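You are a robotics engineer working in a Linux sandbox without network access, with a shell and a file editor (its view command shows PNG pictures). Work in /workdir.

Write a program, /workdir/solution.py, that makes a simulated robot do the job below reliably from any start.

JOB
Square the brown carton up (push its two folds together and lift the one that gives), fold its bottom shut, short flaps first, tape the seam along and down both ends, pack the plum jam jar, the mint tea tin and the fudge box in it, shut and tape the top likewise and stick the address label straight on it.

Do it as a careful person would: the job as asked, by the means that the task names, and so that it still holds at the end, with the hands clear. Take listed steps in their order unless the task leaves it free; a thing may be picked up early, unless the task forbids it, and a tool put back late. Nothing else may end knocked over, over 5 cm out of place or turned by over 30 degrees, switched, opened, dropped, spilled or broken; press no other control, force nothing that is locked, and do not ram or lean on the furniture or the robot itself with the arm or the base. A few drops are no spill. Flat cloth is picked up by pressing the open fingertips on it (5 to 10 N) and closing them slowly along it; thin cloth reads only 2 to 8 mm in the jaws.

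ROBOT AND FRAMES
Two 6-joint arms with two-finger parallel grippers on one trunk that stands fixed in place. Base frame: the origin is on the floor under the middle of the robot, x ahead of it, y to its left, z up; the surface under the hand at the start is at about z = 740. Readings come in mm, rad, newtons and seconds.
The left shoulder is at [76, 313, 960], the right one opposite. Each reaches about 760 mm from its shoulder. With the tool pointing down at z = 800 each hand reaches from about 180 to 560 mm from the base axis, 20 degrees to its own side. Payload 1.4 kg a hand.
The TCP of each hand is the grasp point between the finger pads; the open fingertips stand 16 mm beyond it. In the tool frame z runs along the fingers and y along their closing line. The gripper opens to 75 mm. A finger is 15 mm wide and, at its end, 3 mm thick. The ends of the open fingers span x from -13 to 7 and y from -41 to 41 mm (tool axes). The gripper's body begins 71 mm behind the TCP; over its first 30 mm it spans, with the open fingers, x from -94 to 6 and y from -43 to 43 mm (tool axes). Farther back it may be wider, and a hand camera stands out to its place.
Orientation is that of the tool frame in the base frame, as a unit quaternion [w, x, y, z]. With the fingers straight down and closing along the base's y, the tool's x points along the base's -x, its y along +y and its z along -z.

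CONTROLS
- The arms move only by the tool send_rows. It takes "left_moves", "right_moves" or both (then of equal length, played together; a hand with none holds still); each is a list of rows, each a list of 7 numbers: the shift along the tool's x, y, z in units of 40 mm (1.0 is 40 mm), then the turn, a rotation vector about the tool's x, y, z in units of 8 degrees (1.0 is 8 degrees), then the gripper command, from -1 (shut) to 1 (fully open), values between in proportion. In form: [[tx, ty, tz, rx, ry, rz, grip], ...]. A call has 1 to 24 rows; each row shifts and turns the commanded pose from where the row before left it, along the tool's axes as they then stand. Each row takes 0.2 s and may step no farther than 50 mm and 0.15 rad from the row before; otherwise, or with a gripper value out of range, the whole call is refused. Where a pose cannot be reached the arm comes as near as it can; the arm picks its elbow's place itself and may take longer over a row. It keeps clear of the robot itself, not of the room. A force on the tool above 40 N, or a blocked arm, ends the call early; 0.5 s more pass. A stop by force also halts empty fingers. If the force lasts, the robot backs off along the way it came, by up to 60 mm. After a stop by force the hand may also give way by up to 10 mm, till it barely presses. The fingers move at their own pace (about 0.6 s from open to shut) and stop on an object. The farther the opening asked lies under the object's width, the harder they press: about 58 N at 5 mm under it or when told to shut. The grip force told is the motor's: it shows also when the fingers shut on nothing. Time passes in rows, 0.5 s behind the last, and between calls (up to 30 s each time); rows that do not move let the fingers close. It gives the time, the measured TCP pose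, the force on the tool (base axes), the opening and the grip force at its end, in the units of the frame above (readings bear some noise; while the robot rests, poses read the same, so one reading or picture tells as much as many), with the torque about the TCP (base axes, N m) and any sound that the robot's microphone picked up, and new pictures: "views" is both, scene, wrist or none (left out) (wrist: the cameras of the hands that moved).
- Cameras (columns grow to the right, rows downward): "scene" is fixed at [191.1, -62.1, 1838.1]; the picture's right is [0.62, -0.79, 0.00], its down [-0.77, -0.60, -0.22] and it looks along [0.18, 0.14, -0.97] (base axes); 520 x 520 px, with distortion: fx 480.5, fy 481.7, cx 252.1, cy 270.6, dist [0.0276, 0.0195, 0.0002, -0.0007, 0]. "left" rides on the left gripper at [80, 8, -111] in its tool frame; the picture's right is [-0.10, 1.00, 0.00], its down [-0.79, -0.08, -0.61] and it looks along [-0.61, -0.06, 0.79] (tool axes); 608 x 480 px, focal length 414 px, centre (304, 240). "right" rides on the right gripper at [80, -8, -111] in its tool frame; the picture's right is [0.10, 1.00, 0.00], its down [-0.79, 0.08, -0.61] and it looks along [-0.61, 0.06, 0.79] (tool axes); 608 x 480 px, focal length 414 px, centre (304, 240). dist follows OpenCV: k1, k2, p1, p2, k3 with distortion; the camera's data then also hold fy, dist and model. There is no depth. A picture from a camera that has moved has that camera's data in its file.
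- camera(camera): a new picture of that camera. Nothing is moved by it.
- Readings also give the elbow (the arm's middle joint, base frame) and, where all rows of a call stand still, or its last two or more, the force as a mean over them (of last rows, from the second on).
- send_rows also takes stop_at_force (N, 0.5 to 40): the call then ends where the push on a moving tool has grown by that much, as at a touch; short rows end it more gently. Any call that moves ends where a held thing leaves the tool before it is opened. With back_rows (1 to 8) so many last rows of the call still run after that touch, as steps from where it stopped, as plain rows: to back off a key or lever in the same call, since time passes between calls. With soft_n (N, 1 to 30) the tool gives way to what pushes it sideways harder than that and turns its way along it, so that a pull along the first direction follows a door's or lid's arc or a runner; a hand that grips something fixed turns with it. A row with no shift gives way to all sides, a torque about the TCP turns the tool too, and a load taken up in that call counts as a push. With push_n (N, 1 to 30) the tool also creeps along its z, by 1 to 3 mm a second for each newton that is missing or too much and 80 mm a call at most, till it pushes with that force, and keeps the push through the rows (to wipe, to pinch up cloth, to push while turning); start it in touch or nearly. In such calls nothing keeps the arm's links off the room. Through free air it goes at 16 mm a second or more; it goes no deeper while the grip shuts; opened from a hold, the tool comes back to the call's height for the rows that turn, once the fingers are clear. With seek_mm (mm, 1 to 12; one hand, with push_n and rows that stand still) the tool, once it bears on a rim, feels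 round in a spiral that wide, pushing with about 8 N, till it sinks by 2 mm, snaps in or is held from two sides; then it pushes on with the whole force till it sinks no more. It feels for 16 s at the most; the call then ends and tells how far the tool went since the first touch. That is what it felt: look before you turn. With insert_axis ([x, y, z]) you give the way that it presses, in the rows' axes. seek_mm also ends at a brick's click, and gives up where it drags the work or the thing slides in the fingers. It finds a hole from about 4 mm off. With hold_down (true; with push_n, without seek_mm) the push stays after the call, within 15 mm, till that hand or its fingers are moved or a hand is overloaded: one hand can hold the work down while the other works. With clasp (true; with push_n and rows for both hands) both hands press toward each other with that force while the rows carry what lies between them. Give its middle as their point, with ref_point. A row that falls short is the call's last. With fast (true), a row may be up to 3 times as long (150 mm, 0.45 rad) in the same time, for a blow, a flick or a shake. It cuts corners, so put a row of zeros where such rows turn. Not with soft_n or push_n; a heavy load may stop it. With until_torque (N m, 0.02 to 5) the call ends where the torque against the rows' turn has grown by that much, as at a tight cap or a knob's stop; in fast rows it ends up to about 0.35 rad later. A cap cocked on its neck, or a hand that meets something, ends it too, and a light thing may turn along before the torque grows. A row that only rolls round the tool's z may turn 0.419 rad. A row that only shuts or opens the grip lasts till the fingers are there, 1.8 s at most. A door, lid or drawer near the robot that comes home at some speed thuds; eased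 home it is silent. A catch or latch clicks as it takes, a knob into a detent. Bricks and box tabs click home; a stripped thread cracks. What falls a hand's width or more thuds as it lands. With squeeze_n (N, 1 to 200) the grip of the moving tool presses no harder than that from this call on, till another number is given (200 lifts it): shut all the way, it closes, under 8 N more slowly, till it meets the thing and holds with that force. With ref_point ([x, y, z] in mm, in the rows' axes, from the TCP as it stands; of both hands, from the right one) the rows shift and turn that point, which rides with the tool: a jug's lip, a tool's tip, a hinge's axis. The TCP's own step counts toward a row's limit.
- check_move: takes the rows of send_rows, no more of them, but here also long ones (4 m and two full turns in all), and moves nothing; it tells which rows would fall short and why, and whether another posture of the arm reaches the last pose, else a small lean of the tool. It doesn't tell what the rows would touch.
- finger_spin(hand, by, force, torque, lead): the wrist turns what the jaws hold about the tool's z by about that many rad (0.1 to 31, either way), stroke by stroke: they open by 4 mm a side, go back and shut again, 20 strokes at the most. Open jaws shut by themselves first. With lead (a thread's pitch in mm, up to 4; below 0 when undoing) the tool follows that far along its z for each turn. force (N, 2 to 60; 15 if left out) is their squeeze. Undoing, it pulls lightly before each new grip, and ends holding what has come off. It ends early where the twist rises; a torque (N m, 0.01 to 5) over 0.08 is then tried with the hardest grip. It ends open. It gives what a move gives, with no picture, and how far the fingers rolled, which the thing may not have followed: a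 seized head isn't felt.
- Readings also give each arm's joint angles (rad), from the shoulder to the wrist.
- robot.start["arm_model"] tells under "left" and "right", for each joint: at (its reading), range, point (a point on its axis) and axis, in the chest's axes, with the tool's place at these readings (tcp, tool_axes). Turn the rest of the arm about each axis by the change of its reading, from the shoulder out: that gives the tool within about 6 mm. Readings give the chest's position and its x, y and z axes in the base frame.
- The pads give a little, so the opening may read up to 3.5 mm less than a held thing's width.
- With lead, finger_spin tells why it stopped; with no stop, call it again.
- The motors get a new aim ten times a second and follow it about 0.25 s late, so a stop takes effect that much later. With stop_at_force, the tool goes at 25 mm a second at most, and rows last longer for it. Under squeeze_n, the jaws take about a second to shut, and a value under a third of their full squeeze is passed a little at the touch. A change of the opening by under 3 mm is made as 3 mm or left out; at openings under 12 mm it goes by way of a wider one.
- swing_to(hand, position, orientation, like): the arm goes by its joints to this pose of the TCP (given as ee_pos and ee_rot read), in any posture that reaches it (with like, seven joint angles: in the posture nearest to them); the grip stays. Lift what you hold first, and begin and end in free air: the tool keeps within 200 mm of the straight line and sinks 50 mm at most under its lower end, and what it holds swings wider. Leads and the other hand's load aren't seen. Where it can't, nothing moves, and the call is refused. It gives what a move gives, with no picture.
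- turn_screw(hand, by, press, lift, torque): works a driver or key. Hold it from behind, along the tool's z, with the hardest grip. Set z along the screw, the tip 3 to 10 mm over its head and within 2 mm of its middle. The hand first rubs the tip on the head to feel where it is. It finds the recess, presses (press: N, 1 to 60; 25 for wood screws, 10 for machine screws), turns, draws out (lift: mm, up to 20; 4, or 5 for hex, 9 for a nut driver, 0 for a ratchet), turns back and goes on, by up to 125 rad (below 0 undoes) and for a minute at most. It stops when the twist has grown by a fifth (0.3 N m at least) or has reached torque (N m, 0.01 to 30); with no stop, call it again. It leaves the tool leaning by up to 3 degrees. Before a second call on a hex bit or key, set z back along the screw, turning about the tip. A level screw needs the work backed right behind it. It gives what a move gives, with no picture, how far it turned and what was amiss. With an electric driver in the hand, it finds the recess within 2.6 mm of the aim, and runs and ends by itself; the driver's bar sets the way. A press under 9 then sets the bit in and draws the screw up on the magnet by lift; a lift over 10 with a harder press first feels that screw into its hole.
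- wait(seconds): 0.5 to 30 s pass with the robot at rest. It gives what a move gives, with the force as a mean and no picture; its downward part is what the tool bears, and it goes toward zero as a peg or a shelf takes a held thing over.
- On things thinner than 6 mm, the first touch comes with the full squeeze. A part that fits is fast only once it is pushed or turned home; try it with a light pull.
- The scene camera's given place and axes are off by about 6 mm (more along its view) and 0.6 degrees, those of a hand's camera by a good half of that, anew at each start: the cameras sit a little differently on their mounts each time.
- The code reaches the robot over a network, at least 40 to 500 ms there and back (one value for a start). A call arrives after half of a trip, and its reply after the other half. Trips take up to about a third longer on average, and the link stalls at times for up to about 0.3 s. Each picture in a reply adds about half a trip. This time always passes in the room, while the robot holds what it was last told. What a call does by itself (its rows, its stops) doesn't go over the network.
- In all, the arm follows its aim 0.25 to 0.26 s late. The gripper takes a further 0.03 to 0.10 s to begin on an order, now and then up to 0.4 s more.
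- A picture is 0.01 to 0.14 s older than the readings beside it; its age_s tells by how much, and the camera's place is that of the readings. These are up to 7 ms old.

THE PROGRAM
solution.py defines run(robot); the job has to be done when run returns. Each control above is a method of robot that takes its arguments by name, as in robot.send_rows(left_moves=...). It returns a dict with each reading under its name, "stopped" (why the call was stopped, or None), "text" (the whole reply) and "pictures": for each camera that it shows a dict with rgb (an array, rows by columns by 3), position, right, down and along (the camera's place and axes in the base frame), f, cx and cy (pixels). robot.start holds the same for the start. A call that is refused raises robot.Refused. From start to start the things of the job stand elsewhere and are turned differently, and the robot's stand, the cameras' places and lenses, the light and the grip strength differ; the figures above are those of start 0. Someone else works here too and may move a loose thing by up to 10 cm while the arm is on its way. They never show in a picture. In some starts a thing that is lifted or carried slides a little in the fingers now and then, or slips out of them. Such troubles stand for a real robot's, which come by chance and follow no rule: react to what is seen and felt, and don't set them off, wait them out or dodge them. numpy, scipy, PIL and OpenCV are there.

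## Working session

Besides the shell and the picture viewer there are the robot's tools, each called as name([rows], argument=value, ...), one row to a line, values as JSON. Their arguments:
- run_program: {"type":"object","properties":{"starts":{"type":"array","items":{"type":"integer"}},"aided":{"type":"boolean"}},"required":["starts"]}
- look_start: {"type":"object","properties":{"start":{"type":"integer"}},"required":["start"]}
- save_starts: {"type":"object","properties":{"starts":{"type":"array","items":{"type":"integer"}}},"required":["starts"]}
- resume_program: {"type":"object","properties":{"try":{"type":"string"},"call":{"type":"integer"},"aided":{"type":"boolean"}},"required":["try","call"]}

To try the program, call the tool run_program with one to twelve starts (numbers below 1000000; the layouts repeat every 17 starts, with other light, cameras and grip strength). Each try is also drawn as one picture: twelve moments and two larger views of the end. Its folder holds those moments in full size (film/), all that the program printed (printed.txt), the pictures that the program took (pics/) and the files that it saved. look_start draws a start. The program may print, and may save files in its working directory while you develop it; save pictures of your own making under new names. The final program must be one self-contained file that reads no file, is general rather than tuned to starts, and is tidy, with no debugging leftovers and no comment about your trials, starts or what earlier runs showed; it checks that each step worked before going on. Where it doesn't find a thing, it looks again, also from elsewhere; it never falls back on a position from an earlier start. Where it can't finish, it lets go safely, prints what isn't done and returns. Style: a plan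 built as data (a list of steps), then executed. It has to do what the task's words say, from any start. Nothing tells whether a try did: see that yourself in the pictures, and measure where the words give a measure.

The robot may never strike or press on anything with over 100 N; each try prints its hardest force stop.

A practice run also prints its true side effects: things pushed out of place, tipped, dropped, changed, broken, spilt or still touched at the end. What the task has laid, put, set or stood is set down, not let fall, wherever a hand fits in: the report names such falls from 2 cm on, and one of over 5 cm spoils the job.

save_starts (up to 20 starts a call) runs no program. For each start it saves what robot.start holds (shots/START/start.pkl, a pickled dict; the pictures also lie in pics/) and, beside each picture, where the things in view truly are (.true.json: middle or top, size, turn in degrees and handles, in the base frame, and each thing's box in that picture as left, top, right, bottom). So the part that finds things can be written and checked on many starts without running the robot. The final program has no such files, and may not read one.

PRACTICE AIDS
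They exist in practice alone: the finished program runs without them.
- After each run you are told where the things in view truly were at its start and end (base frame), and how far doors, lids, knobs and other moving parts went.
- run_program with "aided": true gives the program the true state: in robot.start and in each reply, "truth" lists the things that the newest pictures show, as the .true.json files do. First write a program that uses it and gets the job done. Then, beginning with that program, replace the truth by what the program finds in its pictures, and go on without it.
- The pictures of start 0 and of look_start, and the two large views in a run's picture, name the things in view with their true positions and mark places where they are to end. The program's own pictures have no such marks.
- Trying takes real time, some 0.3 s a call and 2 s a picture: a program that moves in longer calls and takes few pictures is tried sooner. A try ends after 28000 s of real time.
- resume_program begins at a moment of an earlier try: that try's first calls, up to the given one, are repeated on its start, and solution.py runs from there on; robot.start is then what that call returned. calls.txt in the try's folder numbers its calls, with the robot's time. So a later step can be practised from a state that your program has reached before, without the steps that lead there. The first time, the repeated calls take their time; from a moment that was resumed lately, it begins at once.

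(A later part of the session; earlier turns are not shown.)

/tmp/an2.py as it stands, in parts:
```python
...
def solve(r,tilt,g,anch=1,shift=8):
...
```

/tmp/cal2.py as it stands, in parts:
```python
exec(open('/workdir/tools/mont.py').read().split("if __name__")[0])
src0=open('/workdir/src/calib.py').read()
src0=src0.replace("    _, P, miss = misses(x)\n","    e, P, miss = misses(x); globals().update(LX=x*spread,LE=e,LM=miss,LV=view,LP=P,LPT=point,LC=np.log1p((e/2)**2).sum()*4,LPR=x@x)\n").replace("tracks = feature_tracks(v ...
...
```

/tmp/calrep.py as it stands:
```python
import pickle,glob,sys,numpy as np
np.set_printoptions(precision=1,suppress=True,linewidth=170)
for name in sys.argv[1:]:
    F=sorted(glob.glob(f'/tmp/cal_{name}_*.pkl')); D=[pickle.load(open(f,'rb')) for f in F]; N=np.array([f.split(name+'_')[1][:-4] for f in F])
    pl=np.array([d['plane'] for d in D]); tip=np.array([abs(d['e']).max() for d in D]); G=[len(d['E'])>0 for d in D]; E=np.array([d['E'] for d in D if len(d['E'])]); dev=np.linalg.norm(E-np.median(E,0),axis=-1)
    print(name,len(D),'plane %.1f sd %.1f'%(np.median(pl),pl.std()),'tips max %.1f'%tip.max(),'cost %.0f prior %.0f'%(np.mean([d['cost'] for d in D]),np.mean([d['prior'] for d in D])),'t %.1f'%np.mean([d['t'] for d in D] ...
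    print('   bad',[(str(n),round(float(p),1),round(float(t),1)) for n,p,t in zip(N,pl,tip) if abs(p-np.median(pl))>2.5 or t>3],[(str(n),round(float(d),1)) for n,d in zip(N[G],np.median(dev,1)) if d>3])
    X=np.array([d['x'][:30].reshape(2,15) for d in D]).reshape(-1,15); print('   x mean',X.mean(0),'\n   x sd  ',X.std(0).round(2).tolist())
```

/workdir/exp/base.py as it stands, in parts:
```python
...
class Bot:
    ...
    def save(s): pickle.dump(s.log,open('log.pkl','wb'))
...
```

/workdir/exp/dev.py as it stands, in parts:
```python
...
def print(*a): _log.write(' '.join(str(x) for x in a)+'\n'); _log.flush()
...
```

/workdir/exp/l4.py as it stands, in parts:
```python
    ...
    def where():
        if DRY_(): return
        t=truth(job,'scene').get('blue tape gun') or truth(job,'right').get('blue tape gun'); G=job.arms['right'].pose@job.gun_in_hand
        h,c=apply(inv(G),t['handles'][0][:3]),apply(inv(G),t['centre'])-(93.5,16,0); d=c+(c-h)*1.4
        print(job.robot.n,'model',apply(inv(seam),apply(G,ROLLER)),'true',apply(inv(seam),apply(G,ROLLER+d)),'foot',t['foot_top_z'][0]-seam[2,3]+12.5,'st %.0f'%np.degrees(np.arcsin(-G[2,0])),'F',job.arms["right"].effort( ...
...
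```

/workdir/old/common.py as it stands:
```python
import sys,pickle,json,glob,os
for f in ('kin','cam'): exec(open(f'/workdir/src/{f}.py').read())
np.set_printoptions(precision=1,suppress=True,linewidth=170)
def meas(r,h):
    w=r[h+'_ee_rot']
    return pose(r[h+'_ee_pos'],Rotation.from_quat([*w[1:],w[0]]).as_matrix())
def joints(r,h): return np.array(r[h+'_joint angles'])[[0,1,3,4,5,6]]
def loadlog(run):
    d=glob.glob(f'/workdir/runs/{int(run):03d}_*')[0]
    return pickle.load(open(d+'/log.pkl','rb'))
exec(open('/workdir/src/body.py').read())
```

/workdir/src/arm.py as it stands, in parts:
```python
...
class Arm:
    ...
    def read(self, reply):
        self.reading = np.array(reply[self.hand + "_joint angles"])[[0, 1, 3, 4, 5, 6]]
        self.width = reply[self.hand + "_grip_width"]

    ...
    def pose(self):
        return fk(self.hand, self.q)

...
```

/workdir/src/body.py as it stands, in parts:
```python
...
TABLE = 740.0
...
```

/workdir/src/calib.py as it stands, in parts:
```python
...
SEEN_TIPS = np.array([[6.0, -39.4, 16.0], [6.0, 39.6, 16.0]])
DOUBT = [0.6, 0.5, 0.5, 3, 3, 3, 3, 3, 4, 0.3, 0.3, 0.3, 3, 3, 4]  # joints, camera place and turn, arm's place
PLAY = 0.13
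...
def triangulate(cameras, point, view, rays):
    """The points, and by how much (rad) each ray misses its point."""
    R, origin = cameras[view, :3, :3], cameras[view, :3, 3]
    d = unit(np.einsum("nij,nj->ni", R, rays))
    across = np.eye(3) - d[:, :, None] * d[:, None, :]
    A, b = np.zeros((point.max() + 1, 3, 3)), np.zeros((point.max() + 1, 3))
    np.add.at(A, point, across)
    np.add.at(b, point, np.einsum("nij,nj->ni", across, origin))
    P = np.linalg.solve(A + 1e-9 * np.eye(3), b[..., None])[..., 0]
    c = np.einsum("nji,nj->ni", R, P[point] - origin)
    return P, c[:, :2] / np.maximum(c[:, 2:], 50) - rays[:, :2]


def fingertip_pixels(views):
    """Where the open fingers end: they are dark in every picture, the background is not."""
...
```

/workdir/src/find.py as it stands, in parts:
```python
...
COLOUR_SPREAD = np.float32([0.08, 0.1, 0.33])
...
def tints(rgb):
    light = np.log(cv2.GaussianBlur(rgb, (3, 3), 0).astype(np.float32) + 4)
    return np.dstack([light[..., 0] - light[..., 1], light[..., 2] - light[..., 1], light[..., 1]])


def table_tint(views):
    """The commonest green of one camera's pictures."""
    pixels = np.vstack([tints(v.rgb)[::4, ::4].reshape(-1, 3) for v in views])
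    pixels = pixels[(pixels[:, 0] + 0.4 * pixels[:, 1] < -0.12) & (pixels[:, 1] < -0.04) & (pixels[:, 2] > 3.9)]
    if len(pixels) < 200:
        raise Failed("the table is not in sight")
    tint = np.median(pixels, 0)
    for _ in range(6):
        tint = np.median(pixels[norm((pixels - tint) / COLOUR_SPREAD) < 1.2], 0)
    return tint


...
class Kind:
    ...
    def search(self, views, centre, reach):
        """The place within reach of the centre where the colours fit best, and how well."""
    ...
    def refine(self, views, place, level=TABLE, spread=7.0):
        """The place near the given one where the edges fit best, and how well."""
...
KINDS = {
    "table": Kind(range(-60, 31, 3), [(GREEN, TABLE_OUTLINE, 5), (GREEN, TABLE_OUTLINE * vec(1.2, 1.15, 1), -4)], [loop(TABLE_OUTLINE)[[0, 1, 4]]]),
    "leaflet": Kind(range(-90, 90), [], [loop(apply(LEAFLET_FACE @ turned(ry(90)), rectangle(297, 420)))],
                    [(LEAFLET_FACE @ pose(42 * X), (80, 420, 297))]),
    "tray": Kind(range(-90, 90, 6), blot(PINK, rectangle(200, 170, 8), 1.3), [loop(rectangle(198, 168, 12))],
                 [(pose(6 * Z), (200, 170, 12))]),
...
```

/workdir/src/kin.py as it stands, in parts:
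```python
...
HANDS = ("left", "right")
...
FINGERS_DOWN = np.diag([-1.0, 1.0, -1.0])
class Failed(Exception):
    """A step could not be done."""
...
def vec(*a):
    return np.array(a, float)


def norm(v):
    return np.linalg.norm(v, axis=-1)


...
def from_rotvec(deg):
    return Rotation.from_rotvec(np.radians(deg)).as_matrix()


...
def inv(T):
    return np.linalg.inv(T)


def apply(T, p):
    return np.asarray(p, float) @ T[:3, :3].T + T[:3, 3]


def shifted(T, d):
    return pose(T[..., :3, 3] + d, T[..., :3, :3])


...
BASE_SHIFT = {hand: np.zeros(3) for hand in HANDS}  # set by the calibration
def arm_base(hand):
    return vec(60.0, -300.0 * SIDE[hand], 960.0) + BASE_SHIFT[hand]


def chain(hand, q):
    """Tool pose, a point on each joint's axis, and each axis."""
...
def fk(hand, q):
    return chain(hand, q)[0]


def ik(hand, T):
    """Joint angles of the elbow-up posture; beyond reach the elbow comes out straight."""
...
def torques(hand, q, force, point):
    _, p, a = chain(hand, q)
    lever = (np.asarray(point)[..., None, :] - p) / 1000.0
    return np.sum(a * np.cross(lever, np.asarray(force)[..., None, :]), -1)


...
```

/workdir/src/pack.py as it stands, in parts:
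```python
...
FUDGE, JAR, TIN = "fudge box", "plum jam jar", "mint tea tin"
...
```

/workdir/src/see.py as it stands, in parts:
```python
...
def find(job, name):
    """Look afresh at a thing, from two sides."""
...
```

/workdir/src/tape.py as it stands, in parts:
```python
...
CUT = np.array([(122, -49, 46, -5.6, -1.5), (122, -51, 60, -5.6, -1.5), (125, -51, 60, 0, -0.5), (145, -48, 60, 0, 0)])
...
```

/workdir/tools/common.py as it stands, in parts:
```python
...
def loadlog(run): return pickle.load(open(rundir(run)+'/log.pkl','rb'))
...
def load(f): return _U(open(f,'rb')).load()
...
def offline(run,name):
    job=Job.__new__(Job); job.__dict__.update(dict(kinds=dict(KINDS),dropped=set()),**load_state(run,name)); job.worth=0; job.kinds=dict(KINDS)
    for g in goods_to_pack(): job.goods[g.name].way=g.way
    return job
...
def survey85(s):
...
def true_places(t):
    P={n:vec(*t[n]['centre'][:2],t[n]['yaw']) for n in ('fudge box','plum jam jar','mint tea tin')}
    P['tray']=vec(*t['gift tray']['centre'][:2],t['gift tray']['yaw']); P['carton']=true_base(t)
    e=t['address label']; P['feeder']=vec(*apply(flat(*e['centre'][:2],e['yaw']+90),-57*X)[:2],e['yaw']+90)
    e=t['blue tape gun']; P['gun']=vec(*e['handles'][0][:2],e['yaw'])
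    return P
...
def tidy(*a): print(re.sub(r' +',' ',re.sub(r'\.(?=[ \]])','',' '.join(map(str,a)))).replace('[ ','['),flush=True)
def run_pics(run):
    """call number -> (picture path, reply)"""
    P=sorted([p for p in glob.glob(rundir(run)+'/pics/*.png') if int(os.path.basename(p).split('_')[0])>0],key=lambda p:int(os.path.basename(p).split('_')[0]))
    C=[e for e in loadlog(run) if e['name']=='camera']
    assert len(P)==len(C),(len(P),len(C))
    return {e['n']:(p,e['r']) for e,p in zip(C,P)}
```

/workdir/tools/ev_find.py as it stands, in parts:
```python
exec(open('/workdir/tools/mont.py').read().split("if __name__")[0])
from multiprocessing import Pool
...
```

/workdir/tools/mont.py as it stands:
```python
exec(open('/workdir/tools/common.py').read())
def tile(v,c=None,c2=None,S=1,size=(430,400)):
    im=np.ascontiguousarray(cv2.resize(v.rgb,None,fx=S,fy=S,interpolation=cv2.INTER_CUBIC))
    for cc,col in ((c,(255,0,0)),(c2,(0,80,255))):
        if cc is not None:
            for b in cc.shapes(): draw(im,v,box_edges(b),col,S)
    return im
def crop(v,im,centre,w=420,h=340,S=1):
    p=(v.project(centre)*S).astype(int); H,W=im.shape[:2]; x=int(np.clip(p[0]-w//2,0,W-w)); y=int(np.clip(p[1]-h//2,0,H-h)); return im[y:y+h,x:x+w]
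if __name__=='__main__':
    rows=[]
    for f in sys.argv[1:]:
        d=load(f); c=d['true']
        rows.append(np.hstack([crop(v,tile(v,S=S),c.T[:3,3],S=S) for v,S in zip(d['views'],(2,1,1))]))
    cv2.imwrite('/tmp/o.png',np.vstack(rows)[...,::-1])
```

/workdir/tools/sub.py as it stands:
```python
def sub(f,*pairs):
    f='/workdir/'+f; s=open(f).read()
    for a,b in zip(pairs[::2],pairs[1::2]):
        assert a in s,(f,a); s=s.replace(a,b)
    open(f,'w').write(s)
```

```bash
cd /workdir && cat > /tmp/cal3.py <<'E'
exec(open('/workdir/tools/mont.py').read().split("if __name__")[0])
def cached(views):
    return pickle.load(open(f'/tmp/tr_{run}.pkl','rb'))
def grav(h,q):
    T,p,a=chain(h,q); out=0
    for m,pt,n in ((1.0,(p[...,1,:]+p[...,2,:])/2,2),(1.0,(p[...,2,:]+p[...,3,:])/2,3),(.5,p[...,4,:],4),(.8,T[...,:3,3]-110*T[...,:3,2]-20*T[...,:3,0],6)):
        out=out+torques(h,q,np.broadcast_to(-9.81*m*Z,pt.shape),pt)*(np.arange(6)<n)
    return out
def cal(views,extra,D=DOUBT,play=PLAY):
    tracks=cached(views)
    side = np.array([HANDS.index(v.hand) for v in views])
    readings, held, K = np.array([v.reading for v in views]), np.array([v.held for v in views]), views[0].K
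    point, view = np.unique(tracks[:, 0], return_inverse=True)[1], tracks[:, 1].astype(int)
    rays = np.c_[(tracks[:, 2:] + 0.5 - K[:2, 2]) / K[0, 0], np.ones(len(tracks))]
    tips = [(fingertip_pixels([v for v in views if v.hand == h]) + 0.5 - K[:2, 2]) / K[0, 0] for h in HANDS]
    rest = [ik(h, pose(arm_base(h) + vec(300, 0, -50), FINGERS_DOWN)) for h in HANDS]
    G=np.array([grav(v.hand,v.reading) for v in views]); Gs=np.tanh(G/.05); G=(G-G.mean(0))/(G.std(0)+1e-9); Q=readings-readings.mean(0)
    ex=np.r_[.01*('f' in extra),.02*('k' in extra),[.3*('g' in extra)]*6,[.5*('r' in extra)]*6,[.3*('s' in extra)]*6,[.3*('t' in extra)]*2,[1.5*('l' in extra)]*0]+1e-9
    N=15+len(ex); spread = np.r_[D,ex, D,ex, np.full(6 * len(views), play)]
    def unpack(x):
        own, play = (x * spread)[:2*N].reshape(2, N), (x * spread)[2*N:].reshape(-1, 6)
        offsets, mounts = np.radians(own[:, :6]), pose(own[:, 6:9], from_rotvec(own[:, 9:12]))
        shifts = own[:, 12:15] + [(fk(h, q) - fk(h, q + o))[:3, 3] + 3 * Z for h, q, o in zip(HANDS, rest, offsets)]
        o=own[side]; q = readings + offsets[side] + np.radians(play+o[:,17:23]*G+o[:,23:29]*Q+o[:,29:35]*Gs)
        tools = [pose(arm_base(h)+shift-BASE_SHIFT[h],from_rotvec(np.r_[w[35:37],0]))@shifted(fk(h, q), -arm_base(h)) for h, shift,w in zip(HANDS, shifts,own)]
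        return own, mounts, shifts, np.where(side[:, None, None], tools[1], tools[0]) @ held @ mounts[side]
    def misses(x):
        own, mounts, _, cameras = unpack(x); o=own[side[view]]
        r=rays.copy(); r[:,:2]*=1+o[:,15:16]+o[:,16:17]*(r[:,:2]**2).sum(1,keepdims=True)
        P, miss = triangulate(cameras, point, view, r)
        seen = [apply(inv(held[side == k][0] @ mounts[k]), SEEN_TIPS) for k in (0, 1)]
        fingers = np.vstack([c[:, :2] / c[:, 2:] - t*(1+w[15]+w[16]*(t*t).sum(1,keepdims=True)) for c, t,w in zip(seen, tips,own)])
        return np.r_[miss.ravel() / 0.0012, fingers.ravel() / 0.003], P, miss
    x = np.zeros(len(spread))
    for n, scale in enumerate((20, 10, 6, 4, 3, 2, 2, 2)):
        free = np.eye(len(x))[:2*N if n < 4 else None]; free=free[free@spread>1e-6]
        e = misses(x)[0]
        w = 1 / np.sqrt(1 + (e / scale) ** 2); w[-8:]=1
        J = np.array([(misses(x + 1e-3 * d)[0] - e) * w for d in free]) / 1e-3
        x = x - np.linalg.solve(J @ J.T + np.eye(len(free)), J @ (e * w) + free @ x) @ free
    e,P,miss=misses(x); P=P[np.bincount(point, norm(miss)) / np.bincount(point) < 0.002]; low=P[abs(P[:,2]-TABLE)<15]
    return dict(cost=np.log1p((e/2)**2).sum()*4,prior=x@x,tips=abs(e[-8:]).max(),plane=np.median(low[:,2]-TABLE),own=unpack(x)[0],med=np.median(norm(miss)),miss=miss,view=view,tracks=tracks)
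if __name__=='__main__' and len(sys.argv)>1:
  for run in eval(sys.argv[1]):
    job=offline(run,'1'); V=job.views[:-1]
    for v in V: v.T=shifted(fk(v.hand,v.reading),-BASE_SHIFT[v.hand])@v.held
    for ex in ('','f','fk','g','r','s','t'):
        d=cal(V,ex); np.set_printoptions(precision=2); o=d['own'][:,15:]*np.r_[100,100,np.ones(20)]
        tidy(run,ex or '-',int(d['cost']),int(d['prior']),'tip %.1f plane %.1f'%(d['tips'],d['plane']),o[:,abs(o).max(0)>1e-4].ravel() if ex in('f','fk') else '')
E
tools/par /tmp/cal3.py "['96_120','96_132','97_150','98_160','98_159','98_154']"
```

```text
96_120 - 14464 359 tip 6.4 plane 8.1 
96_120 f 14254 350 tip 6.3 plane 7.3 [-2.17 -1.71]
96_120 fk 14363 366 tip 6.2 plane 7.8 [-2.56 -1.45 -2.37 -0.85]
96_120 g 14389 322 tip 4.5 plane 7.4 
96_120 r 14701 310 tip 4.6 plane 7.3 
96_120 s 14252 129 tip 2.3 plane 3.2 
96_120 t 14807 404 tip 6.8 plane 9.2 
97_150 - 17955 241 tip 3.5 plane -6.4 
97_150 f 18033 379 tip 7.4 plane -6.5 [-5.35 -2.82]
97_150 fk 17748 363 tip 5.9 plane -6.1 [-4.99 -1.43 -3.36 -1.22]
97_150 g 18481 361 tip 4.4 plane 3.5 
97_150 r 18053 243 tip 2.7 plane -5.3 
97_150 s 18533 352 tip 4.6 plane 0.1 
97_150 t 17962 185 tip 3.4 plane -5.0 
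98_159 - 10773 81 tip 1.3 plane 2.2 
98_159 f 10745 87 tip 1.2 plane 2.6 [-0.69 -0.54]
98_159 fk 10733 93 tip 1.3 plane 2.8 [-0.97 -0.4 -0.6 -0.17]
98_159 g 10763 62 tip 1.0 plane 2.1 
98_159 r 10771 68 tip 1.0 plane 1.8 
98_159 s 10765 69 tip 1.1 plane 1.0 
98_159 t 10771 80 tip 1.3 plane 2.3 
96_132 - 5001 74 tip 1.2 plane 9.6 
96_132 f 4983 81 tip 1.5 plane 9.1 [-0.18 -1.11]
96_132 fk 4941 92 tip 1.9 plane 11.5 [-0.02 -1.38 -1.9 -1.46]
96_132 g 4951 64 tip 0.8 plane 2.9 
96_132 r 4959 71 tip 1.0 plane 3.3 
96_132 s 4957 74 tip 0.8 plane 3.4 
96_132 t 5001 74 tip 1.2 plane 9.6 
98_160 - 11365 170 tip 2.4 plane 5.2 
98_160 f 11256 178 tip 2.0 plane 5.7 [-1.61 -1.1 ]
98_160 fk 11155 200 tip 2.0 plane 6.3 [-2.14 -0.91 -1.56 -0.88]
98_160 g 11311 80 tip 2.4 plane 2.8 
98_160 r 11370 162 tip 1.7 plane 4.4 
98_160 s 11374 158 tip 1.9 plane 4.5 
98_160 t 11360 156 tip 3.0 plane 4.6 
98_154 - 14933 226 tip 3.5 plane -1.1 
98_154 f 14283 306 tip 5.1 plane -0.4 [-1.69 -1.18]
98_154 fk 13729 304 tip 4.1 plane 1.7 [-3.12 -2.7 -2.13 -0.97]
98_154 g 14207 222 tip 3.9 plane -2.9 
98_154 r 13853 69 tip 1.4 plane -1.5 
98_154 s 14787 190 tip 3.3 plane -2.4 
98_154 t 14897 232 tip 3.7 plane -0.6 
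```

```bash
cd /workdir && python3 - <<'E'
s=open('/tmp/cal3.py').read()
s=s.replace("w[-8:]=1\n","w[-8:]=1\n        P,miss=misses(x)[1:]; worst=np.zeros(len(P)); np.maximum.at(worst,point,norm(miss)); good=(worst<CUT*scale*.0012)&(P[:,2]>TABLE-40)&(P[:,2]<1100); w[:-8]*=np.repeat(good[point],2); LOG.append((int(np.log1p((e/2)**2).sum()*4+x@x),int(100*good.mean())))\n")
s=s.replace("def cal(","LOG=[];CUT=2.5\ndef cal(").replace("(20, 10, 6, 4, 3, 2, 2, 2)","(40, 20, 10, 6, 4, 3, 2, 2, 2)").replace("for ex in ('','f','fk','g','r','s','t'):","for ex in ('','f','g','r','s'):").replace("d=cal(V,ex);","LOG.clear(); d=cal(V,ex);").replace("if ex in('f','fk') else ''","if ex in('f','fk') else LOG if not ex else ''")
open('/tmp/cal3.py','w').write(s)
E
tools/par /tmp/cal3.py "['96_120','96_132','97_150','98_160','98_159','98_154']"
```

```text
96_120 - 14181 50 tip 1.2 plane 2.9 [(70475, 88), (28465, 91), (18258, 91), (17806, 89), (17718, 88), (14056, 88), (14245, 87), (14230, 87), (14231, 87)]
96_120 f 13932 53 tip 1.2 plane 3.0 [-0.44 -0.19]
96_120 g 14160 40 tip 1.4 plane 2.2 
96_120 r 14142 41 tip 1.2 plane 2.7 
96_120 s 14140 44 tip 1.3 plane 2.0 
97_150 - 18047 65 tip 1.1 plane -1.2 [(70752, 90), (24759, 90), (22203, 89), (21449, 88), (21378, 87), (18116, 87), (18089, 85), (18106, 85), (18111, 85)]
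97_150 f 17996 72 tip 1.4 plane -0.8 [-0.69 -0.23]
97_150 g 18016 51 tip 1.1 plane 0.2 
97_150 r 18024 54 tip 1.2 plane 0.0 
97_150 s 18025 57 tip 1.0 plane -2.7 
98_159 - 10806 71 tip 1.3 plane 2.4 [(64184, 92), (21260, 94), (16885, 93), (16808, 93), (16785, 92), (10920, 92), (10879, 91), (10877, 91), (10877, 91)]
98_159 f 10804 70 tip 1.2 plane 2.3 [0.06 -0.14]
98_159 g 10800 51 tip 1.2 plane 2.0 
98_159 r 10803 60 tip 1.0 plane 1.9 
98_159 s 10840 51 tip 1.2 plane 0.7 
96_132 - 6531 54 tip 1.3 plane 7.1 [(17147, 73), (9787, 74), (7512, 72), (7451, 72), (7500, 71), (6791, 71), (6558, 68), (6533, 68), (6569, 68)]
96_132 f 6588 52 tip 1.3 plane 6.2 [1.1 0.09]
96_132 g 6571 48 tip 1.0 plane 6.9 
96_132 r 6466 56 tip 1.1 plane 7.5 
96_132 s 6806 56 tip 1.1 plane 8.3 
98_160 - 11430 46 tip 1.2 plane 2.4 [(53251, 91), (17378, 92), (15022, 90), (14985, 90), (14944, 89), (11485, 89), (11457, 87), (11471, 87), (11475, 87)]
98_160 f 11406 48 tip 1.3 plane 2.5 [-0.28 -0.17]
98_160 g 11425 38 tip 1.3 plane 1.9 
98_160 r 11425 41 tip 1.1 plane 1.9 
98_160 s 11428 44 tip 1.2 plane 1.9 
98_154 - 13850 51 tip 0.9 plane 1.4 [(65391, 83), (29571, 91), (17800, 91), (17205, 90), (17181, 90), (13914, 90), (13902, 89), (13902, 89), (13902, 89)]
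98_154 f 13843 51 tip 0.8 plane 1.4 [0.06 -0.2 ]
98_154 g 13844 38 tip 0.9 plane 0.8 
98_154 r 13840 41 tip 1.0 plane 0.7 
98_154 s 13846 44 tip 1.0 plane 0.4 
```

```bash
cd /workdir && python3 - <<'E'
exec(open('tools/sub.py').read().split("if __name__")[0])
sub('src/calib.py',
'''    """The points, and by how much (rad) each ray misses its point."""''','''    """The points, and by how much (rad) each ray misses its point; a ray misses what lies behind it by far."""''',
'''    return P, c[:, :2] / np.maximum(c[:, 2:], 50) - rays[:, :2]''','''    return P, np.where(c[:, 2:] > 100, c[:, :2] / c[:, 2:] - rays[:, :2], 1)''',
'''    for n, scale in enumerate((20, 10, 6, 4, 3, 2, 2, 2)):
        free = np.eye(len(x))[:30 if n < 4 else None]
        e = misses(x)[0]
        w = 1 / np.sqrt(1 + (e / scale) ** 2)
''','''    for n, scale in enumerate((40, 20, 10, 6, 4, 3, 2, 2, 2)):
        free = np.eye(len(x))[:30 if n < 4 else None]
        e, P, miss = misses(x)
        sound = (np.bincount(point, norm(miss) > 0.003 * scale) == 0) & (norm(P) < 2500)
        w = np.r_[np.repeat(sound[point], 2) / np.hypot(1, e[:-8] / scale), np.ones(8)]
''')
E
cat > /tmp/var.py <<'E'
VAR={'new':[]}
E
time tools/par /tmp/cal2.py "$(cat /tmp/runs.txt)"; python3 /tmp/calrep.py new
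```

```text
new 36 plane 2.1 sd 1.7 tips max 1.6 cost 14737 prior 57 t 1.9 bias [-2.8 -2.2 -2.5  1.  -0.1  0.1 -1.2  0.8 -0.9 -0.1] dev mean [1.9 3.9 2.1 2.  1.3] max [5.5 7.  6.8 3.8 3.9]
   bad [('96_130', 9.1, 1.2), ('96_132', 4.7, 0.7), ('97_150', -2.3, 1.3)] [('97_143', 3.4), ('97_150', 3.2), ('97_151', 3.6)]
   x mean [ 0.1  0.3  0.2 -0.3  0.3 -0.3  0.   0.4 -0.9 -0.  -0.  -0.  -0.  -0.  -0. ] 
   x sd   [0.4, 0.31, 0.29, 2.5, 1.52, 2.09, 2.42, 2.05, 3.74, 0.24, 0.2, 0.16, 0.74, 0.78, 0.9]
real	1m12.684s
user	2m21.089s
sys	0m1.238s
```

```bash
cd /workdir && cat src/see.py; grep -v '^-- ' runs/098_start165/out.txt | head -20 | cut -c1-200
```

```text
# ---------------------------------------------------------------- looking for things

SURE = {"tray": 0.17, "feeder": 0.6, "gun": 0.38, "carton": 0.48, FUDGE: 0.27, JAR: 0.33, TIN: 0.3}  # least fit of the colours
CLEAR = 0.21  # least fit of the edges
MOVED = 140.0
TABLE_SPOTS = [(-230, -400), (-280, 40), (-100, 330), (-120, -250), (-300, -300), (-80, -500), (-50, 100), (80, 400), (-230, 270)]


def locate(job, name, views, centre, reach):
    """Note the thing's place if the pictures show it; a round one that was dropped may lie on its side."""
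    options = []
    for kind, turn in [(KINDS[name], 0)] + [(FALLEN[name], turn) for turn in (0, 180) if name in job.dropped and name in FALLEN]:
        place, fit = kind.search(views, centre, reach)
        if fit > SURE[name]:
            place, score = kind.refine([v for v in views if v.hand], place + (0, 0, turn), job.level(name, place))
            options += [(score, kind, place)] * bool(score > CLEAR or name == "carton")
    if options:
        _, job.kinds[name], place = max(options, key=lambda option: option[0])
        job.put(name, place)
    return bool(options)


def look_for(job, name):
    """Go over the table with the hands' cameras till the thing shows."""
    views = [job.look("scene")]
    for spot in apply(job.frame("table"), np.c_[TABLE_SPOTS, np.zeros(len(TABLE_SPOTS))]):
        hand = HANDS[int(spot[1] < 0)]
        with contextlib.suppress(Failed):
            job.park(OTHER[hand])
            views.append(job.look_at(hand, spot, 370, dip=65))
            if locate(job, name, views, job.places["table"], 620):
                return
    raise Failed(f"the {name} is not to be found")


def find(job, name):
    """Look afresh at a thing, from two sides."""
    hand = HANDS[int(job.places[name][1] < 0)]
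    job.park(OTHER[hand])
    low, high = KINDS[name].edges.min((0, 1)), KINDS[name].edges.max((0, 1))
    target = apply(job.frame(name), (low + high) / 2)
    yaw, size = bearing(target - arm_base(hand)), norm(high - low)
    views = [job.look_at(hand, target - size / 8 * rz(yaw + turn) @ X, 270 + size / 3, yaw + turn, 62) for turn in (-30, 30)]
    if not locate(job, name, views + [job.look("scene")], job.places[name], MOVED):
        look_for(job, name)


def approach(job, hand, name, opening, plan):
    """Go to the start of the planned way to a thing; gives the way once the thing is seen to be where it leads."""
    path = plan()
    for _ in range(3):
        job.travel(hand, path[0], opening)
        before = job.frame(name)
        if not see_near(job, hand, name):
            find(job, name)
        elif gap(before, job.frame(name))[0] < 8:
            return job.frame(name) @ inv(before) @ path
        path = plan()
    raise Failed(f"the {name} does not stay in its place")


def see_near(job, hand, name):
    place, score = job.kinds[name].refine([job.look(hand)], job.places[name], job.level(name, job.places[name]), 3)
    if score > 0.25:
        job.put(name, place)
    return score > 0.25


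def scene_error(job, view):
    """How the scene's camera truly sits, from the things that the hands' cameras have placed."""
    edges = np.vstack([apply(job.frame(name), KINDS[name].edges) for name in job.places])

    def error(x):
        return pose(view.T[:3, 3] + x[..., :3], from_rotvec(x[..., 3:])) @ pose(-view.T[:3, 3])

    covers = job.shapes(("table", "label", "gun"))
    return error(fit_outline([view], lambda x: carried(inv(error(x)), edges), np.zeros(6), vec(5, 5, 7, 0.6, 0.6, 0.6), lambda x: covers, 20)[0])


def find_things(job):
    hands = [v for v in job.views if v.hand]
    job.put("table", KINDS["table"].refine(hands, KINDS["table"].search(job.views, (550, -150), 400)[0])[0])
    job.put("leaflet", leaflet_place(job.points, hands))
    names = ("tray", "feeder", "gun", "carton", FUDGE, JAR, TIN)
    for name in [n for n in names if not locate(job, n, job.views, job.places["table"], 620)]:
        look_for(job, name)
    del job.things["unexplored"]
    job.scene_error = scene_error(job, job.views.pop())
    job.seen = lying(job.places["carton"], 2)
    job.expect(job.seen)
    see_carton(job)
== mark 1 call 48 t 76.9 real 92
     48 locate tray True [606.2 392.2 -44.3] err [-5.8 -1.8 -0.3]
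     48 locate feeder False None err 
     48 locate gun False None err 
     48 locate carton False None err 
     48 locate fudge box True [577.  362.9 -42.1] err [-4.   0.9 -0.1]
     48 locate plum jam jar True [594.1 460.8   0. ] err [-5.9 -0.2  0. ]
     48 locate mint tea tin True [669.9 389.3   0. ] err [-6.1  1.3  0. ]
     55 locate gun False None err 
     58 locate gun False None err 
     60 locate gun False None err 
     63 locate gun False None err 
     65 locate gun False None err 
     68 locate gun False None err 
     71 locate gun False None err 
     73 locate gun False None err 
trouble as I find the things: the gun is not to be found
     73 locate tray True [606.2 392.2 -44.3] err [-5.8 -1.8 -0.3]
     73 locate feeder False [ 463.9 -243.7   -6.7] err [-3.6 -0.6  0.3]
     73 locate gun False None err 
```

```bash
cd /workdir && cat > /tmp/l.py <<'E'
exec(open('/workdir/tools/mont.py').read().split("if __name__")[0])
from PIL import Image
job=offline('98_165','1'); V=job.views; t={x['name']:x for e in loadlog('98_165') for x in e['r'].get('truth',[])}; tp=true_places(t)
np.set_printoptions(precision=2); print(job.tints)
for n in ('tray','feeder','gun','carton',FUDGE):
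    p,fit=KINDS[n].search(V,(550,-150),620); r,s=KINDS[n].refine([v for v in V if v.hand],p); tidy(n,p,round(fit,2),r.round(),round(s,2),tp[n].round())
Image.fromarray(np.vstack([np.hstack([cv2.resize(V[k].rgb,(400,320)) for k in r]) for r in ((10,11,12),(5,16,22))])).save('/tmp/o.png')
E
python3 /tmp/l.py
```

```text
{'left': array([-0.17, -0.21,  4.98], dtype=float32), 'right': array([-0.11, -0.05,  5.21], dtype=float32), 'scene': array([-0.13, -0.23,  4.89], dtype=float32)}
tray [610 394 -42] 0.29 [606 392 -44] 0.47 [612 394 -44]
feeder [466 -250 -5] 0.4 [465 -245 -7] 0.65 [467 -243 -7]
gun [398 -450 5] 0.22 [400 -444 3] 0.54 [401 -442 2]
carton [482 86 6] 0.35 [471 87 9] 0.46 [477 86 8]
fudge box [574 362 -42] 0.54 [577 363 -42] 0.56 [581 362 -42]
```

View /tmp/o.png

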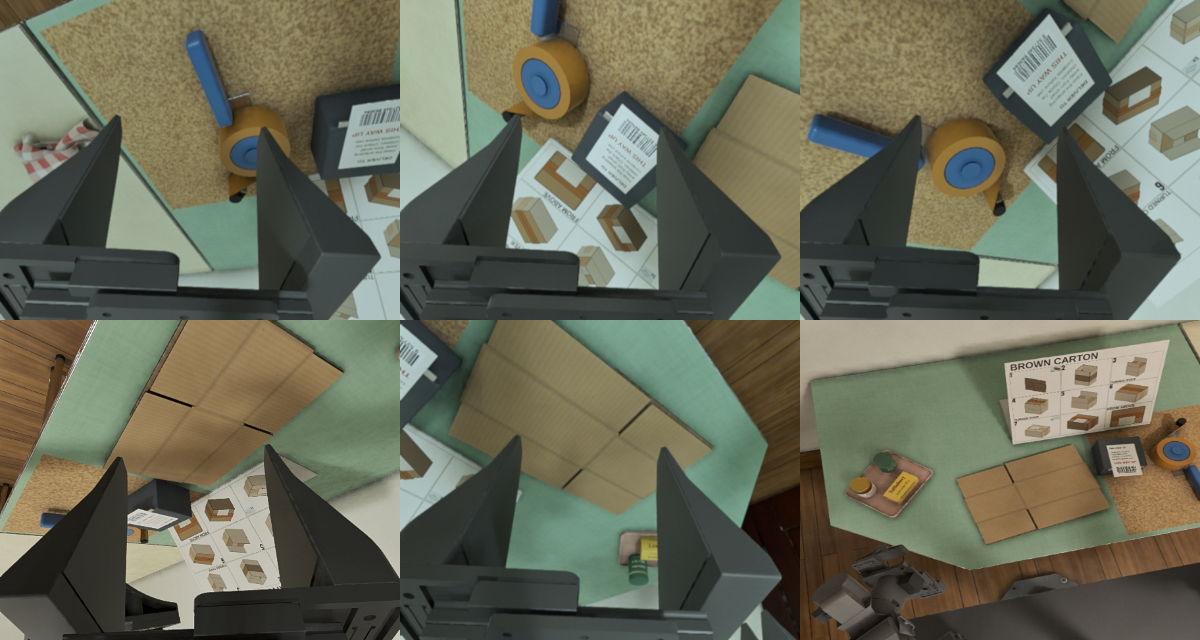

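```bash
cd /workdir && python3 - <<'E'
exec(open('tools/sub.py').read().split("if __name__")[0])
sub('src/find.py',
'''    """The commonest green of one camera's pictures."""
    pixels = np.vstack([tints(v.rgb)[::4, ::4].reshape(-1, 3) for v in views])
    pixels = pixels[(pixels[:, 0] + 0.4 * pixels[:, 1] < -0.12) & (pixels[:, 1] < -0.04) & (pixels[:, 2] > 3.9)]
    if len(pixels) < 200:
        raise Failed("the table is not in sight")
    tint = np.median(pixels, 0)
    for _ in range(6):
''','''    """The greenest of the common colours in one camera's pictures, whatever its cast."""
    pixels = np.vstack([tints(v.rgb)[::4, ::4][v.mask[::4, ::4] > 0] for v in views])
    pixels = pixels[pixels[:, 2] > np.percentile(pixels[:, 2], 90) - 1]
    tint = np.median(pixels[np.argsort(pixels @ (1, 0.4, 0))[:len(pixels) // 8]], 0)
    for _ in range(6):
''')
E
cat > /tmp/l.py <<'E'
exec(open('/workdir/tools/mont.py').read().split("if __name__")[0])
np.set_printoptions(precision=2)
for f in sorted(glob.glob('runs/09[5-8]*/state_1.pkl')):
    run=re.search(r'runs/0*(\d+)_start(\d+)',f).expand(r'\1_\2'); job=offline(run,'1')
    d={c:table_tint([v for v in job.views if (v.hand or 'scene')==c])-t for c,t in job.tints.items()}
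    d={c:e for c,e in d.items() if abs(e/COLOUR_SPREAD).max()>.15}
    if d: tidy(run,d)
for s in range(17):
    try: d=survey85(s); print(s,end=' ')
    except Exception as e: print(s,e)
E
python3 /tmp/l.py
```

```text
98_165 {'right': array([-0.18, -0.09, -0.18], dtype=float32)}
0 1 2 3 4 list index out of range
5 list index out of range
6 7 list index out of range
8 list index out of range
9 10 list index out of range
11 list index out of range
12 13 list index out of range
14 list index out of range
15 16 list index out of range
```

```bash
cd /workdir && sed -n 120,345p src/arm.py; cat src/carton.py
```

```text
        openings = {}
        for h in paths:
            shares = np.minimum(np.arange(1, len(aims[h]) + hold) / (len(aims[h]) - 1 if ramp else 1), 1)
            openings[h] = self.arms[h].opening + shares * (0 if opening is None else opening - self.arms[h].opening)
            aims[h] = aims[h][1:] + aims[h][-1:] * hold
            if margin(ik(h, np.array(aims[h]))).min() < -0.1:
                raise Failed(f"the {h} arm cannot reach")
        extra = {"squeeze_n": squeeze} if squeeze else {}
        done = 0
        while done < len(aims[h]):
            rows = {h + "_moves": self.arms[h].rows(aims[h][done:done + ROWS_PER_CALL], openings[h][done:].tolist()) for h in paths}
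            reply, played = self.call("send_rows", **rows, **extra), ROWS_PER_CALL
            if reply["stopped"] or opening is None and "out of reach" in reply["text"]:
                for h in paths:
                    self.arms[h].halt()
                slipped = re.search(r"row (\d+).*left the tool", reply["stopped"] or "")
                if not slipped:
                    raise Failed(reply["stopped"] or "the arm fell short of its way")
                for arm in (self.arms[h] for h in paths if self.arms[h].holds):
                    what = arm.holds
                    self.lose(arm)
                    raise Failed(f"the {what} slipped out of the fingers")
                played = int(slipped[1])
            done += played

    def grasp(self, hand, narrowest, widest, what, away, squeeze=200):
        """Shut the hand on a thing of a known width; having missed it, open and go away."""
        arm, opening = self.arms[hand], self.arms[hand].opening
        if not (can(self.grip, hand, 0, squeeze) and narrowest < arm.width < widest):
            self.release(hand, opening, away)
            raise Failed(f"the fingers missed the {what}")
        arm.holds = what
        self.things.pop(what, None)

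    def holder(self, what):
        return next((hand for hand in HANDS if self.arms[hand].holds == what), None)

    def grip(self, hand, opening, squeeze=200):
        arm, before = self.arms[hand], np.inf
        self.move(opening=opening, squeeze=squeeze, hold=1, **{hand: arm.aim})
        while squeeze < 200 and arm.width < before - 1:
            before = arm.width
            self.call("wait", seconds=0.5)
        return arm.width

    def release(self, hand, opening, *away):
        """Open the hand and withdraw it. Opening under load shifts the command, so it is set anew afterwards."""
        arm = self.arms[hand]
        arm.unload()
        self.move(hold=1, **{hand: arm.aim})
        self.grip(hand, opening)
        self.move(step=20, **{hand: away})
        self.swing(hand, ik(hand, arm.aim))

    def ease(self, **goals):
        """In free air, go in stages, each of which makes up for what the one before fell short."""
        starts = {h: self.arms[h].aim for h in goals}
        for share in (0.45, 0.75, 1):
            self.move(step=10, hold=1, **{h: blend(starts[h], T, share) for h, T in goals.items()})
            for h in goals:
                self.arms[h].learn(0.7)

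    def swing(self, hand, q):
        """Go by the joints, which also makes the command exactly known."""
        arm = self.arms[hand]
        order = np.clip(q - arm.offset, LOW + 0.05, HIGH - 0.05)
        T = fk(hand, order)
        self.call("swing_to", hand=hand, position=(T[:3, 3] - BASE_SHIFT[hand]).tolist(),
                  like=np.insert(order, 2, 0).tolist(),
                  orientation=np.roll(Rotation.from_matrix(T[:3, :3]).as_quat(), 1).tolist())
        arm.command, arm.aim, arm.unsure = T, fk(hand, order + arm.offset), False

    def room(self, hand, q, opening, but=(), touching=(), holding=(), load=None, other=None, near=(), avoid=()):
        """The clearance of postures from the things, the other arm and the shapes to avoid.

        The fingers may be holding some things, and their tips touching some things and the shapes in near.
        """
        balls = body(hand, q, opening, self.arms[hand].load if load is None else load)
        shapes = [*self.shapes((*but, *touching, *holding)), *avoid]
        arms = [] if "arm" in but else [Balls(bulky(self.arms[OTHER[hand]].balls() if other is None else other))]
        lean = balls[..., N_TIP:, :].copy()
        lean[..., :N_FINGER - N_TIP, 3] -= 9
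        return np.min([clearance(balls, shapes), clearance(bulky(balls), arms),
                       clearance(lean, [*near, *(s for n in touching for s in self.things[n])]),
                       clearance(balls[..., N_FINGER:, :], [s for n in holding for s in self.things[n]])], 0)

    def travel(self, hand, T, opening=None, but=(), step=40.0):
        """Go to a pose by a free way."""
        arm = self.arms[hand]
        widths = {arm.width, arm.width if opening is None else opening}
        start = ik(hand, arm.aim)
        path = find_path(start, ik(hand, T),
                         lambda q: np.min([self.room(hand, q, w, but) for w in widths], 0) - 18, self.rng)
        q = np.vstack([between(a, b, 0.02)[1:] for a, b in zip(path, path[1:])])
        poses, aims = fk(hand, q), [arm.aim]
        for A, B in zip(poses, poses[1:]):
            if np.max(gap(aims[-1], B) / vec(step, step / 6)) > 1:
                aims.append(A)
        self.move(step=42, turn=7, hold=1, opening=opening, **{hand: aims[1:] + [T]})
        if not arm.unsure:
            arm.learn(0.6)
        elif self.room(hand, arm.q, arm.width) > 15:
            self.swing(hand, ik(hand, T))

    def look(self, camera):
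        """A picture of a hand's camera or of the scene's, placed where the camera truly is."""
        view = View(self.call("camera", camera=camera)["pictures"][camera])
        view.tint = self.tints.get(camera)
        if camera in HANDS:
            arm = self.arms[camera]
            view.hand, view.reading = camera, arm.reading
            view.held = inv(shifted(fk(camera, arm.reading), -BASE_SHIFT[camera])) @ view.T
            view.T = arm.pose @ view.held @ arm.mount
            view.mask_jaws(arm.width)
        else:
            view.T = self.scene_error @ view.T
            view.mask_points(apply(CHEST.T, LATTICE * CHEST.half))
        for hand in set(HANDS) - {camera}:
            view.mask_balls(body(hand, self.arms[hand].q, self.arms[hand].width))
        return view

    def choose(self, hand, paths, opening, cost=0.0, want=15.0, also=(), avoid=(), others=(), push=None, **how):
        """Of the paths (options by poses) the one that the arm does with most to spare, and its worth.

        The worth is 0 less the cost where there is plenty of reach and room, and under -5 where either is lacking.
        For each pose, also may list shapes that only the fingertips are to touch, avoid those that nothing is to,
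        and others where the other arm is then.
        The aims that make the hand push with a force have to keep off the robot itself, too.
        """
        q = ik(hand, paths)
        reach = margin(q - self.arms[hand].offset).min(-1)
        hope = np.minimum(reach, 0.3) / 0.3 - 1 - cost - 10 * (reach < 0.09)
        order, best = np.argsort(-hope), (None, -5.01)
        for part in np.array_split(order, len(order) // 250 + 1):
            worth = hope[part]
            for k in np.argsort(np.arange(q.shape[1])[::-1] % 3, kind="stable"):
                part, worth = part[worth > best[1]], worth[worth > best[1]]
                if len(part):
                    then = {name: values[k] for name, values in dict(near=also, avoid=avoid, other=others).items() if values}
                    room = self.room(hand, q[part, k], opening, **how, **then)
                    worth = np.minimum(worth, hope[part] + 2 * np.minimum(room, want) / want - 2 - 5 * (room < 0))
            if len(part) and push is not None:
                aims = ik(hand, loaded(hand, paths[part], push))
                worth -= 6 * ((clearance(body(hand, aims, opening), TRUNK) < 8) | (margin(aims) < 0)).any(1)
            if len(part):
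                best = max(best, (part[worth.argmax()], worth.max()), key=lambda option: option[1])
        return best

    def best(self, hand, paths, *args, **how):
        k, worth = self.choose(hand, paths, *args, **how) if len(paths) else (None, -9)
        if worth < -5:
            raise Failed(f"no room or reach for the {hand} hand")
        self.worth += worth
        return paths[k]

    def best_of(self, plan, options, enough=None):
        """Of the plans that can be made for the options (or of the first so many), the one with most to spare."""
        before, rated = self.worth, []
        for option in options:
            self.worth = before
            with contextlib.suppress(Failed):
                made = plan(*option)
                rated.append((self.worth, made))
            if len(rated) == enough:
                break
        if not rated:
            raise Failed("no room or reach for the hands")
        self.worth, made = max(rated, key=lambda option: option[0])
        return made

    def best_place(self, places, plan, enough=12):
        return self.best_of(lambda *place: (plan(vec(*place)), vec(*place)), places, enough)[1]

    def feel_down(self, **poses):
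        """Set the fingertips down from above their poses; gives the poses at the height where they landed."""
        self.ease(**{h: shifted(T, 8 * Z) for h, T in poses.items()})
        self.move(step=4, hold=1, **{h: [T, loaded(h, shifted(T, -2 * Z), -2.5 * Z, TOE)] for h, T in poses.items()})
        return {h: shifted(T, Z * (apply(self.arms[h].pose, TOE) - apply(T, TOE))) for h, T in poses.items()}

    def look_at(self, hand, target, distance, yaw=None, dip=55.0, roll=0.0, but=()):
        """A picture of the target from about that far, looking along yaw and down by dip."""
        opening = self.arms[hand].opening if self.arms[hand].holds else OPEN
        if yaw is None:
            yaw = bearing(target - arm_base(hand))
        far, turn, tilt, twist = grid((0.85, 1, 1.2), range(-60, 61, 15), range(-24, 25, 12), range(-60, 61, 30))
        R = down(yaw + turn, 90 - dip - tilt, roll + twist) @ ry(SIGHT_ANGLE)
        sight = down(yaw + turn, 90 - dip - tilt)[:, :, 2]
        eye = target - sight * (distance * far)[:, None]
        poses = pose(eye - R @ CAMERA_PLACE, R)
        line = np.linspace(eye, target, 8, axis=1)[:, :-1]
        hidden = clearance(np.insert(line, 3, 50, -1), [Balls(self.arms[OTHER[hand]].balls())]) < 0
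        cost = np.abs(turn) / 90 + np.abs(tilt) / 50 + np.abs(twist) / 100 + 2 * np.abs(far - 1) + 2 * hidden
        T, = self.best(hand, poses[:, None], opening, cost, want=35, but=but)
        self.travel(hand, T, opening, but)
        return self.look(hand)

    def park(self, hand):
        """Take a hand out of the way, to where its camera still sees the work."""
        if np.abs(self.arms[hand].q - PARKED).max() > 0.06 or self.arms[hand].opening:
            self.travel(hand, fk(hand, PARKED), 0)

    def reach(self, poses, opening):
        """Bring both hands to their poses, first the one whose way is free."""
        openings = opening if isinstance(opening, dict) else dict.fromkeys(poses, opening)
        try:
            for hand, T in poses.items():
                self.travel(hand, T, openings[hand])
        except Blocked:
            self.park(list(poses)[-1])
            for hand, T in poses.items():
                self.travel(hand, T, openings[hand])

    def need_room(self, boxes, spare, weight=1.0):
        points = np.vstack([apply(b.T, LATTICE * b.half) for b in boxes])
        room = clearance(np.c_[points, np.zeros(len(points))], self.shapes(("table", "carton")))
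        if room < spare:
            raise Failed("no room for the carton")
        self.worth += weight * (min(room, 40) / 40 - 1)

    def on_table(self, points):
        """How far inside the table's edge the points lie."""
        return np.array([cv2.pointPolygonTest(self.table, (p[0], p[1]), True) for p in points])

    def need_table(self, *points):
        if self.on_table(points).min() < 12:
            raise Failed("too near the table's edge")

# ---------------------------------------------------------------- the carton's shape

LONG, SHORT, BOARD, FLAP = 220.0, 150.0, 3.5, 76.0
WALL_LENGTH = vec(LONG, SHORT, LONG, SHORT)
HALF_DEPTH = vec(50.5, 47.0, 50.5, 47.0)
LYING = np.column_stack([-Y, Z, -X])


def panel_frames(shear, flaps):
    """Frames of the four walls, then of the upper and the lower flaps: x along the hinge, y inward, z outward."""
    shear, flaps = np.asarray(shear, float)[..., None], np.asarray(flaps, float)
    across = vec(-1, 0, 1, 0) * SHORT / 2
    walls = flat(vec(0, 1, 0, -1) * LONG / 2 + across * cos(shear), across * sin(shear),
                 vec(0, 0, 180, 180) + vec(0, 1, 0, 1) * shear)
    upper = walls @ pose(HALF_DEPTH[:, None] * Z, rx(-flaps[..., :4]))
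    lower = walls @ turned(ry(180)) @ pose(HALF_DEPTH[:, None] * Z, rx(-flaps[..., 4:]))
    return np.concatenate(np.broadcast_arrays(walls, upper, lower), -3)


def lying_pose(place, shear):
    """The carton's frame when it lies on the wall whose middle is at place (x, y, yaw), its bottom to the robot."""
    offset = np.stack(np.broadcast_arrays(0.0, -SHORT / 2 * cos(shear), TABLE + BOARD + SHORT / 2 * sin(shear)), -1)
    return flat(*place) @ pose(offset, LYING)


class Carton:
    """Walls 0 and 2 are the long ones. Flaps 0 to 3 are at the end being worked on; 0 degrees is open, 90 shut."""

    def __init__(self, T, shear=90.0, flaps=(0,) * 8):
        self.T, self.shear, self.flaps = T, shear, np.array(flaps, float)

    @property
    def taped(self):
        return self.flaps[4:].min() > 60

    def frames(self):
        return self.T @ panel_frames(self.shear, self.flaps)

    def shapes(self, but=()):
        parts = [((0, -BOARD / 2, 0), (a, BOARD, 2 * h)) for a, h in zip(WALL_LENGTH, HALF_DEPTH)]
        parts += [((0, -BOARD / 2, FLAP / 2), (a - 2 * BOARD, BOARD, FLAP)) for a in np.tile(WALL_LENGTH, 2)]
        return [Box(F @ pose(p), size) for k, (F, (p, size)) in enumerate(zip(self.frames(), parts)) if k not in but]

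    def base(self):
        """Place (x, y, yaw) of the wall that the lying carton rests on."""
        return vec(*self.frames()[0, :2, 3], bearing(-self.T[:3, 2]))
```

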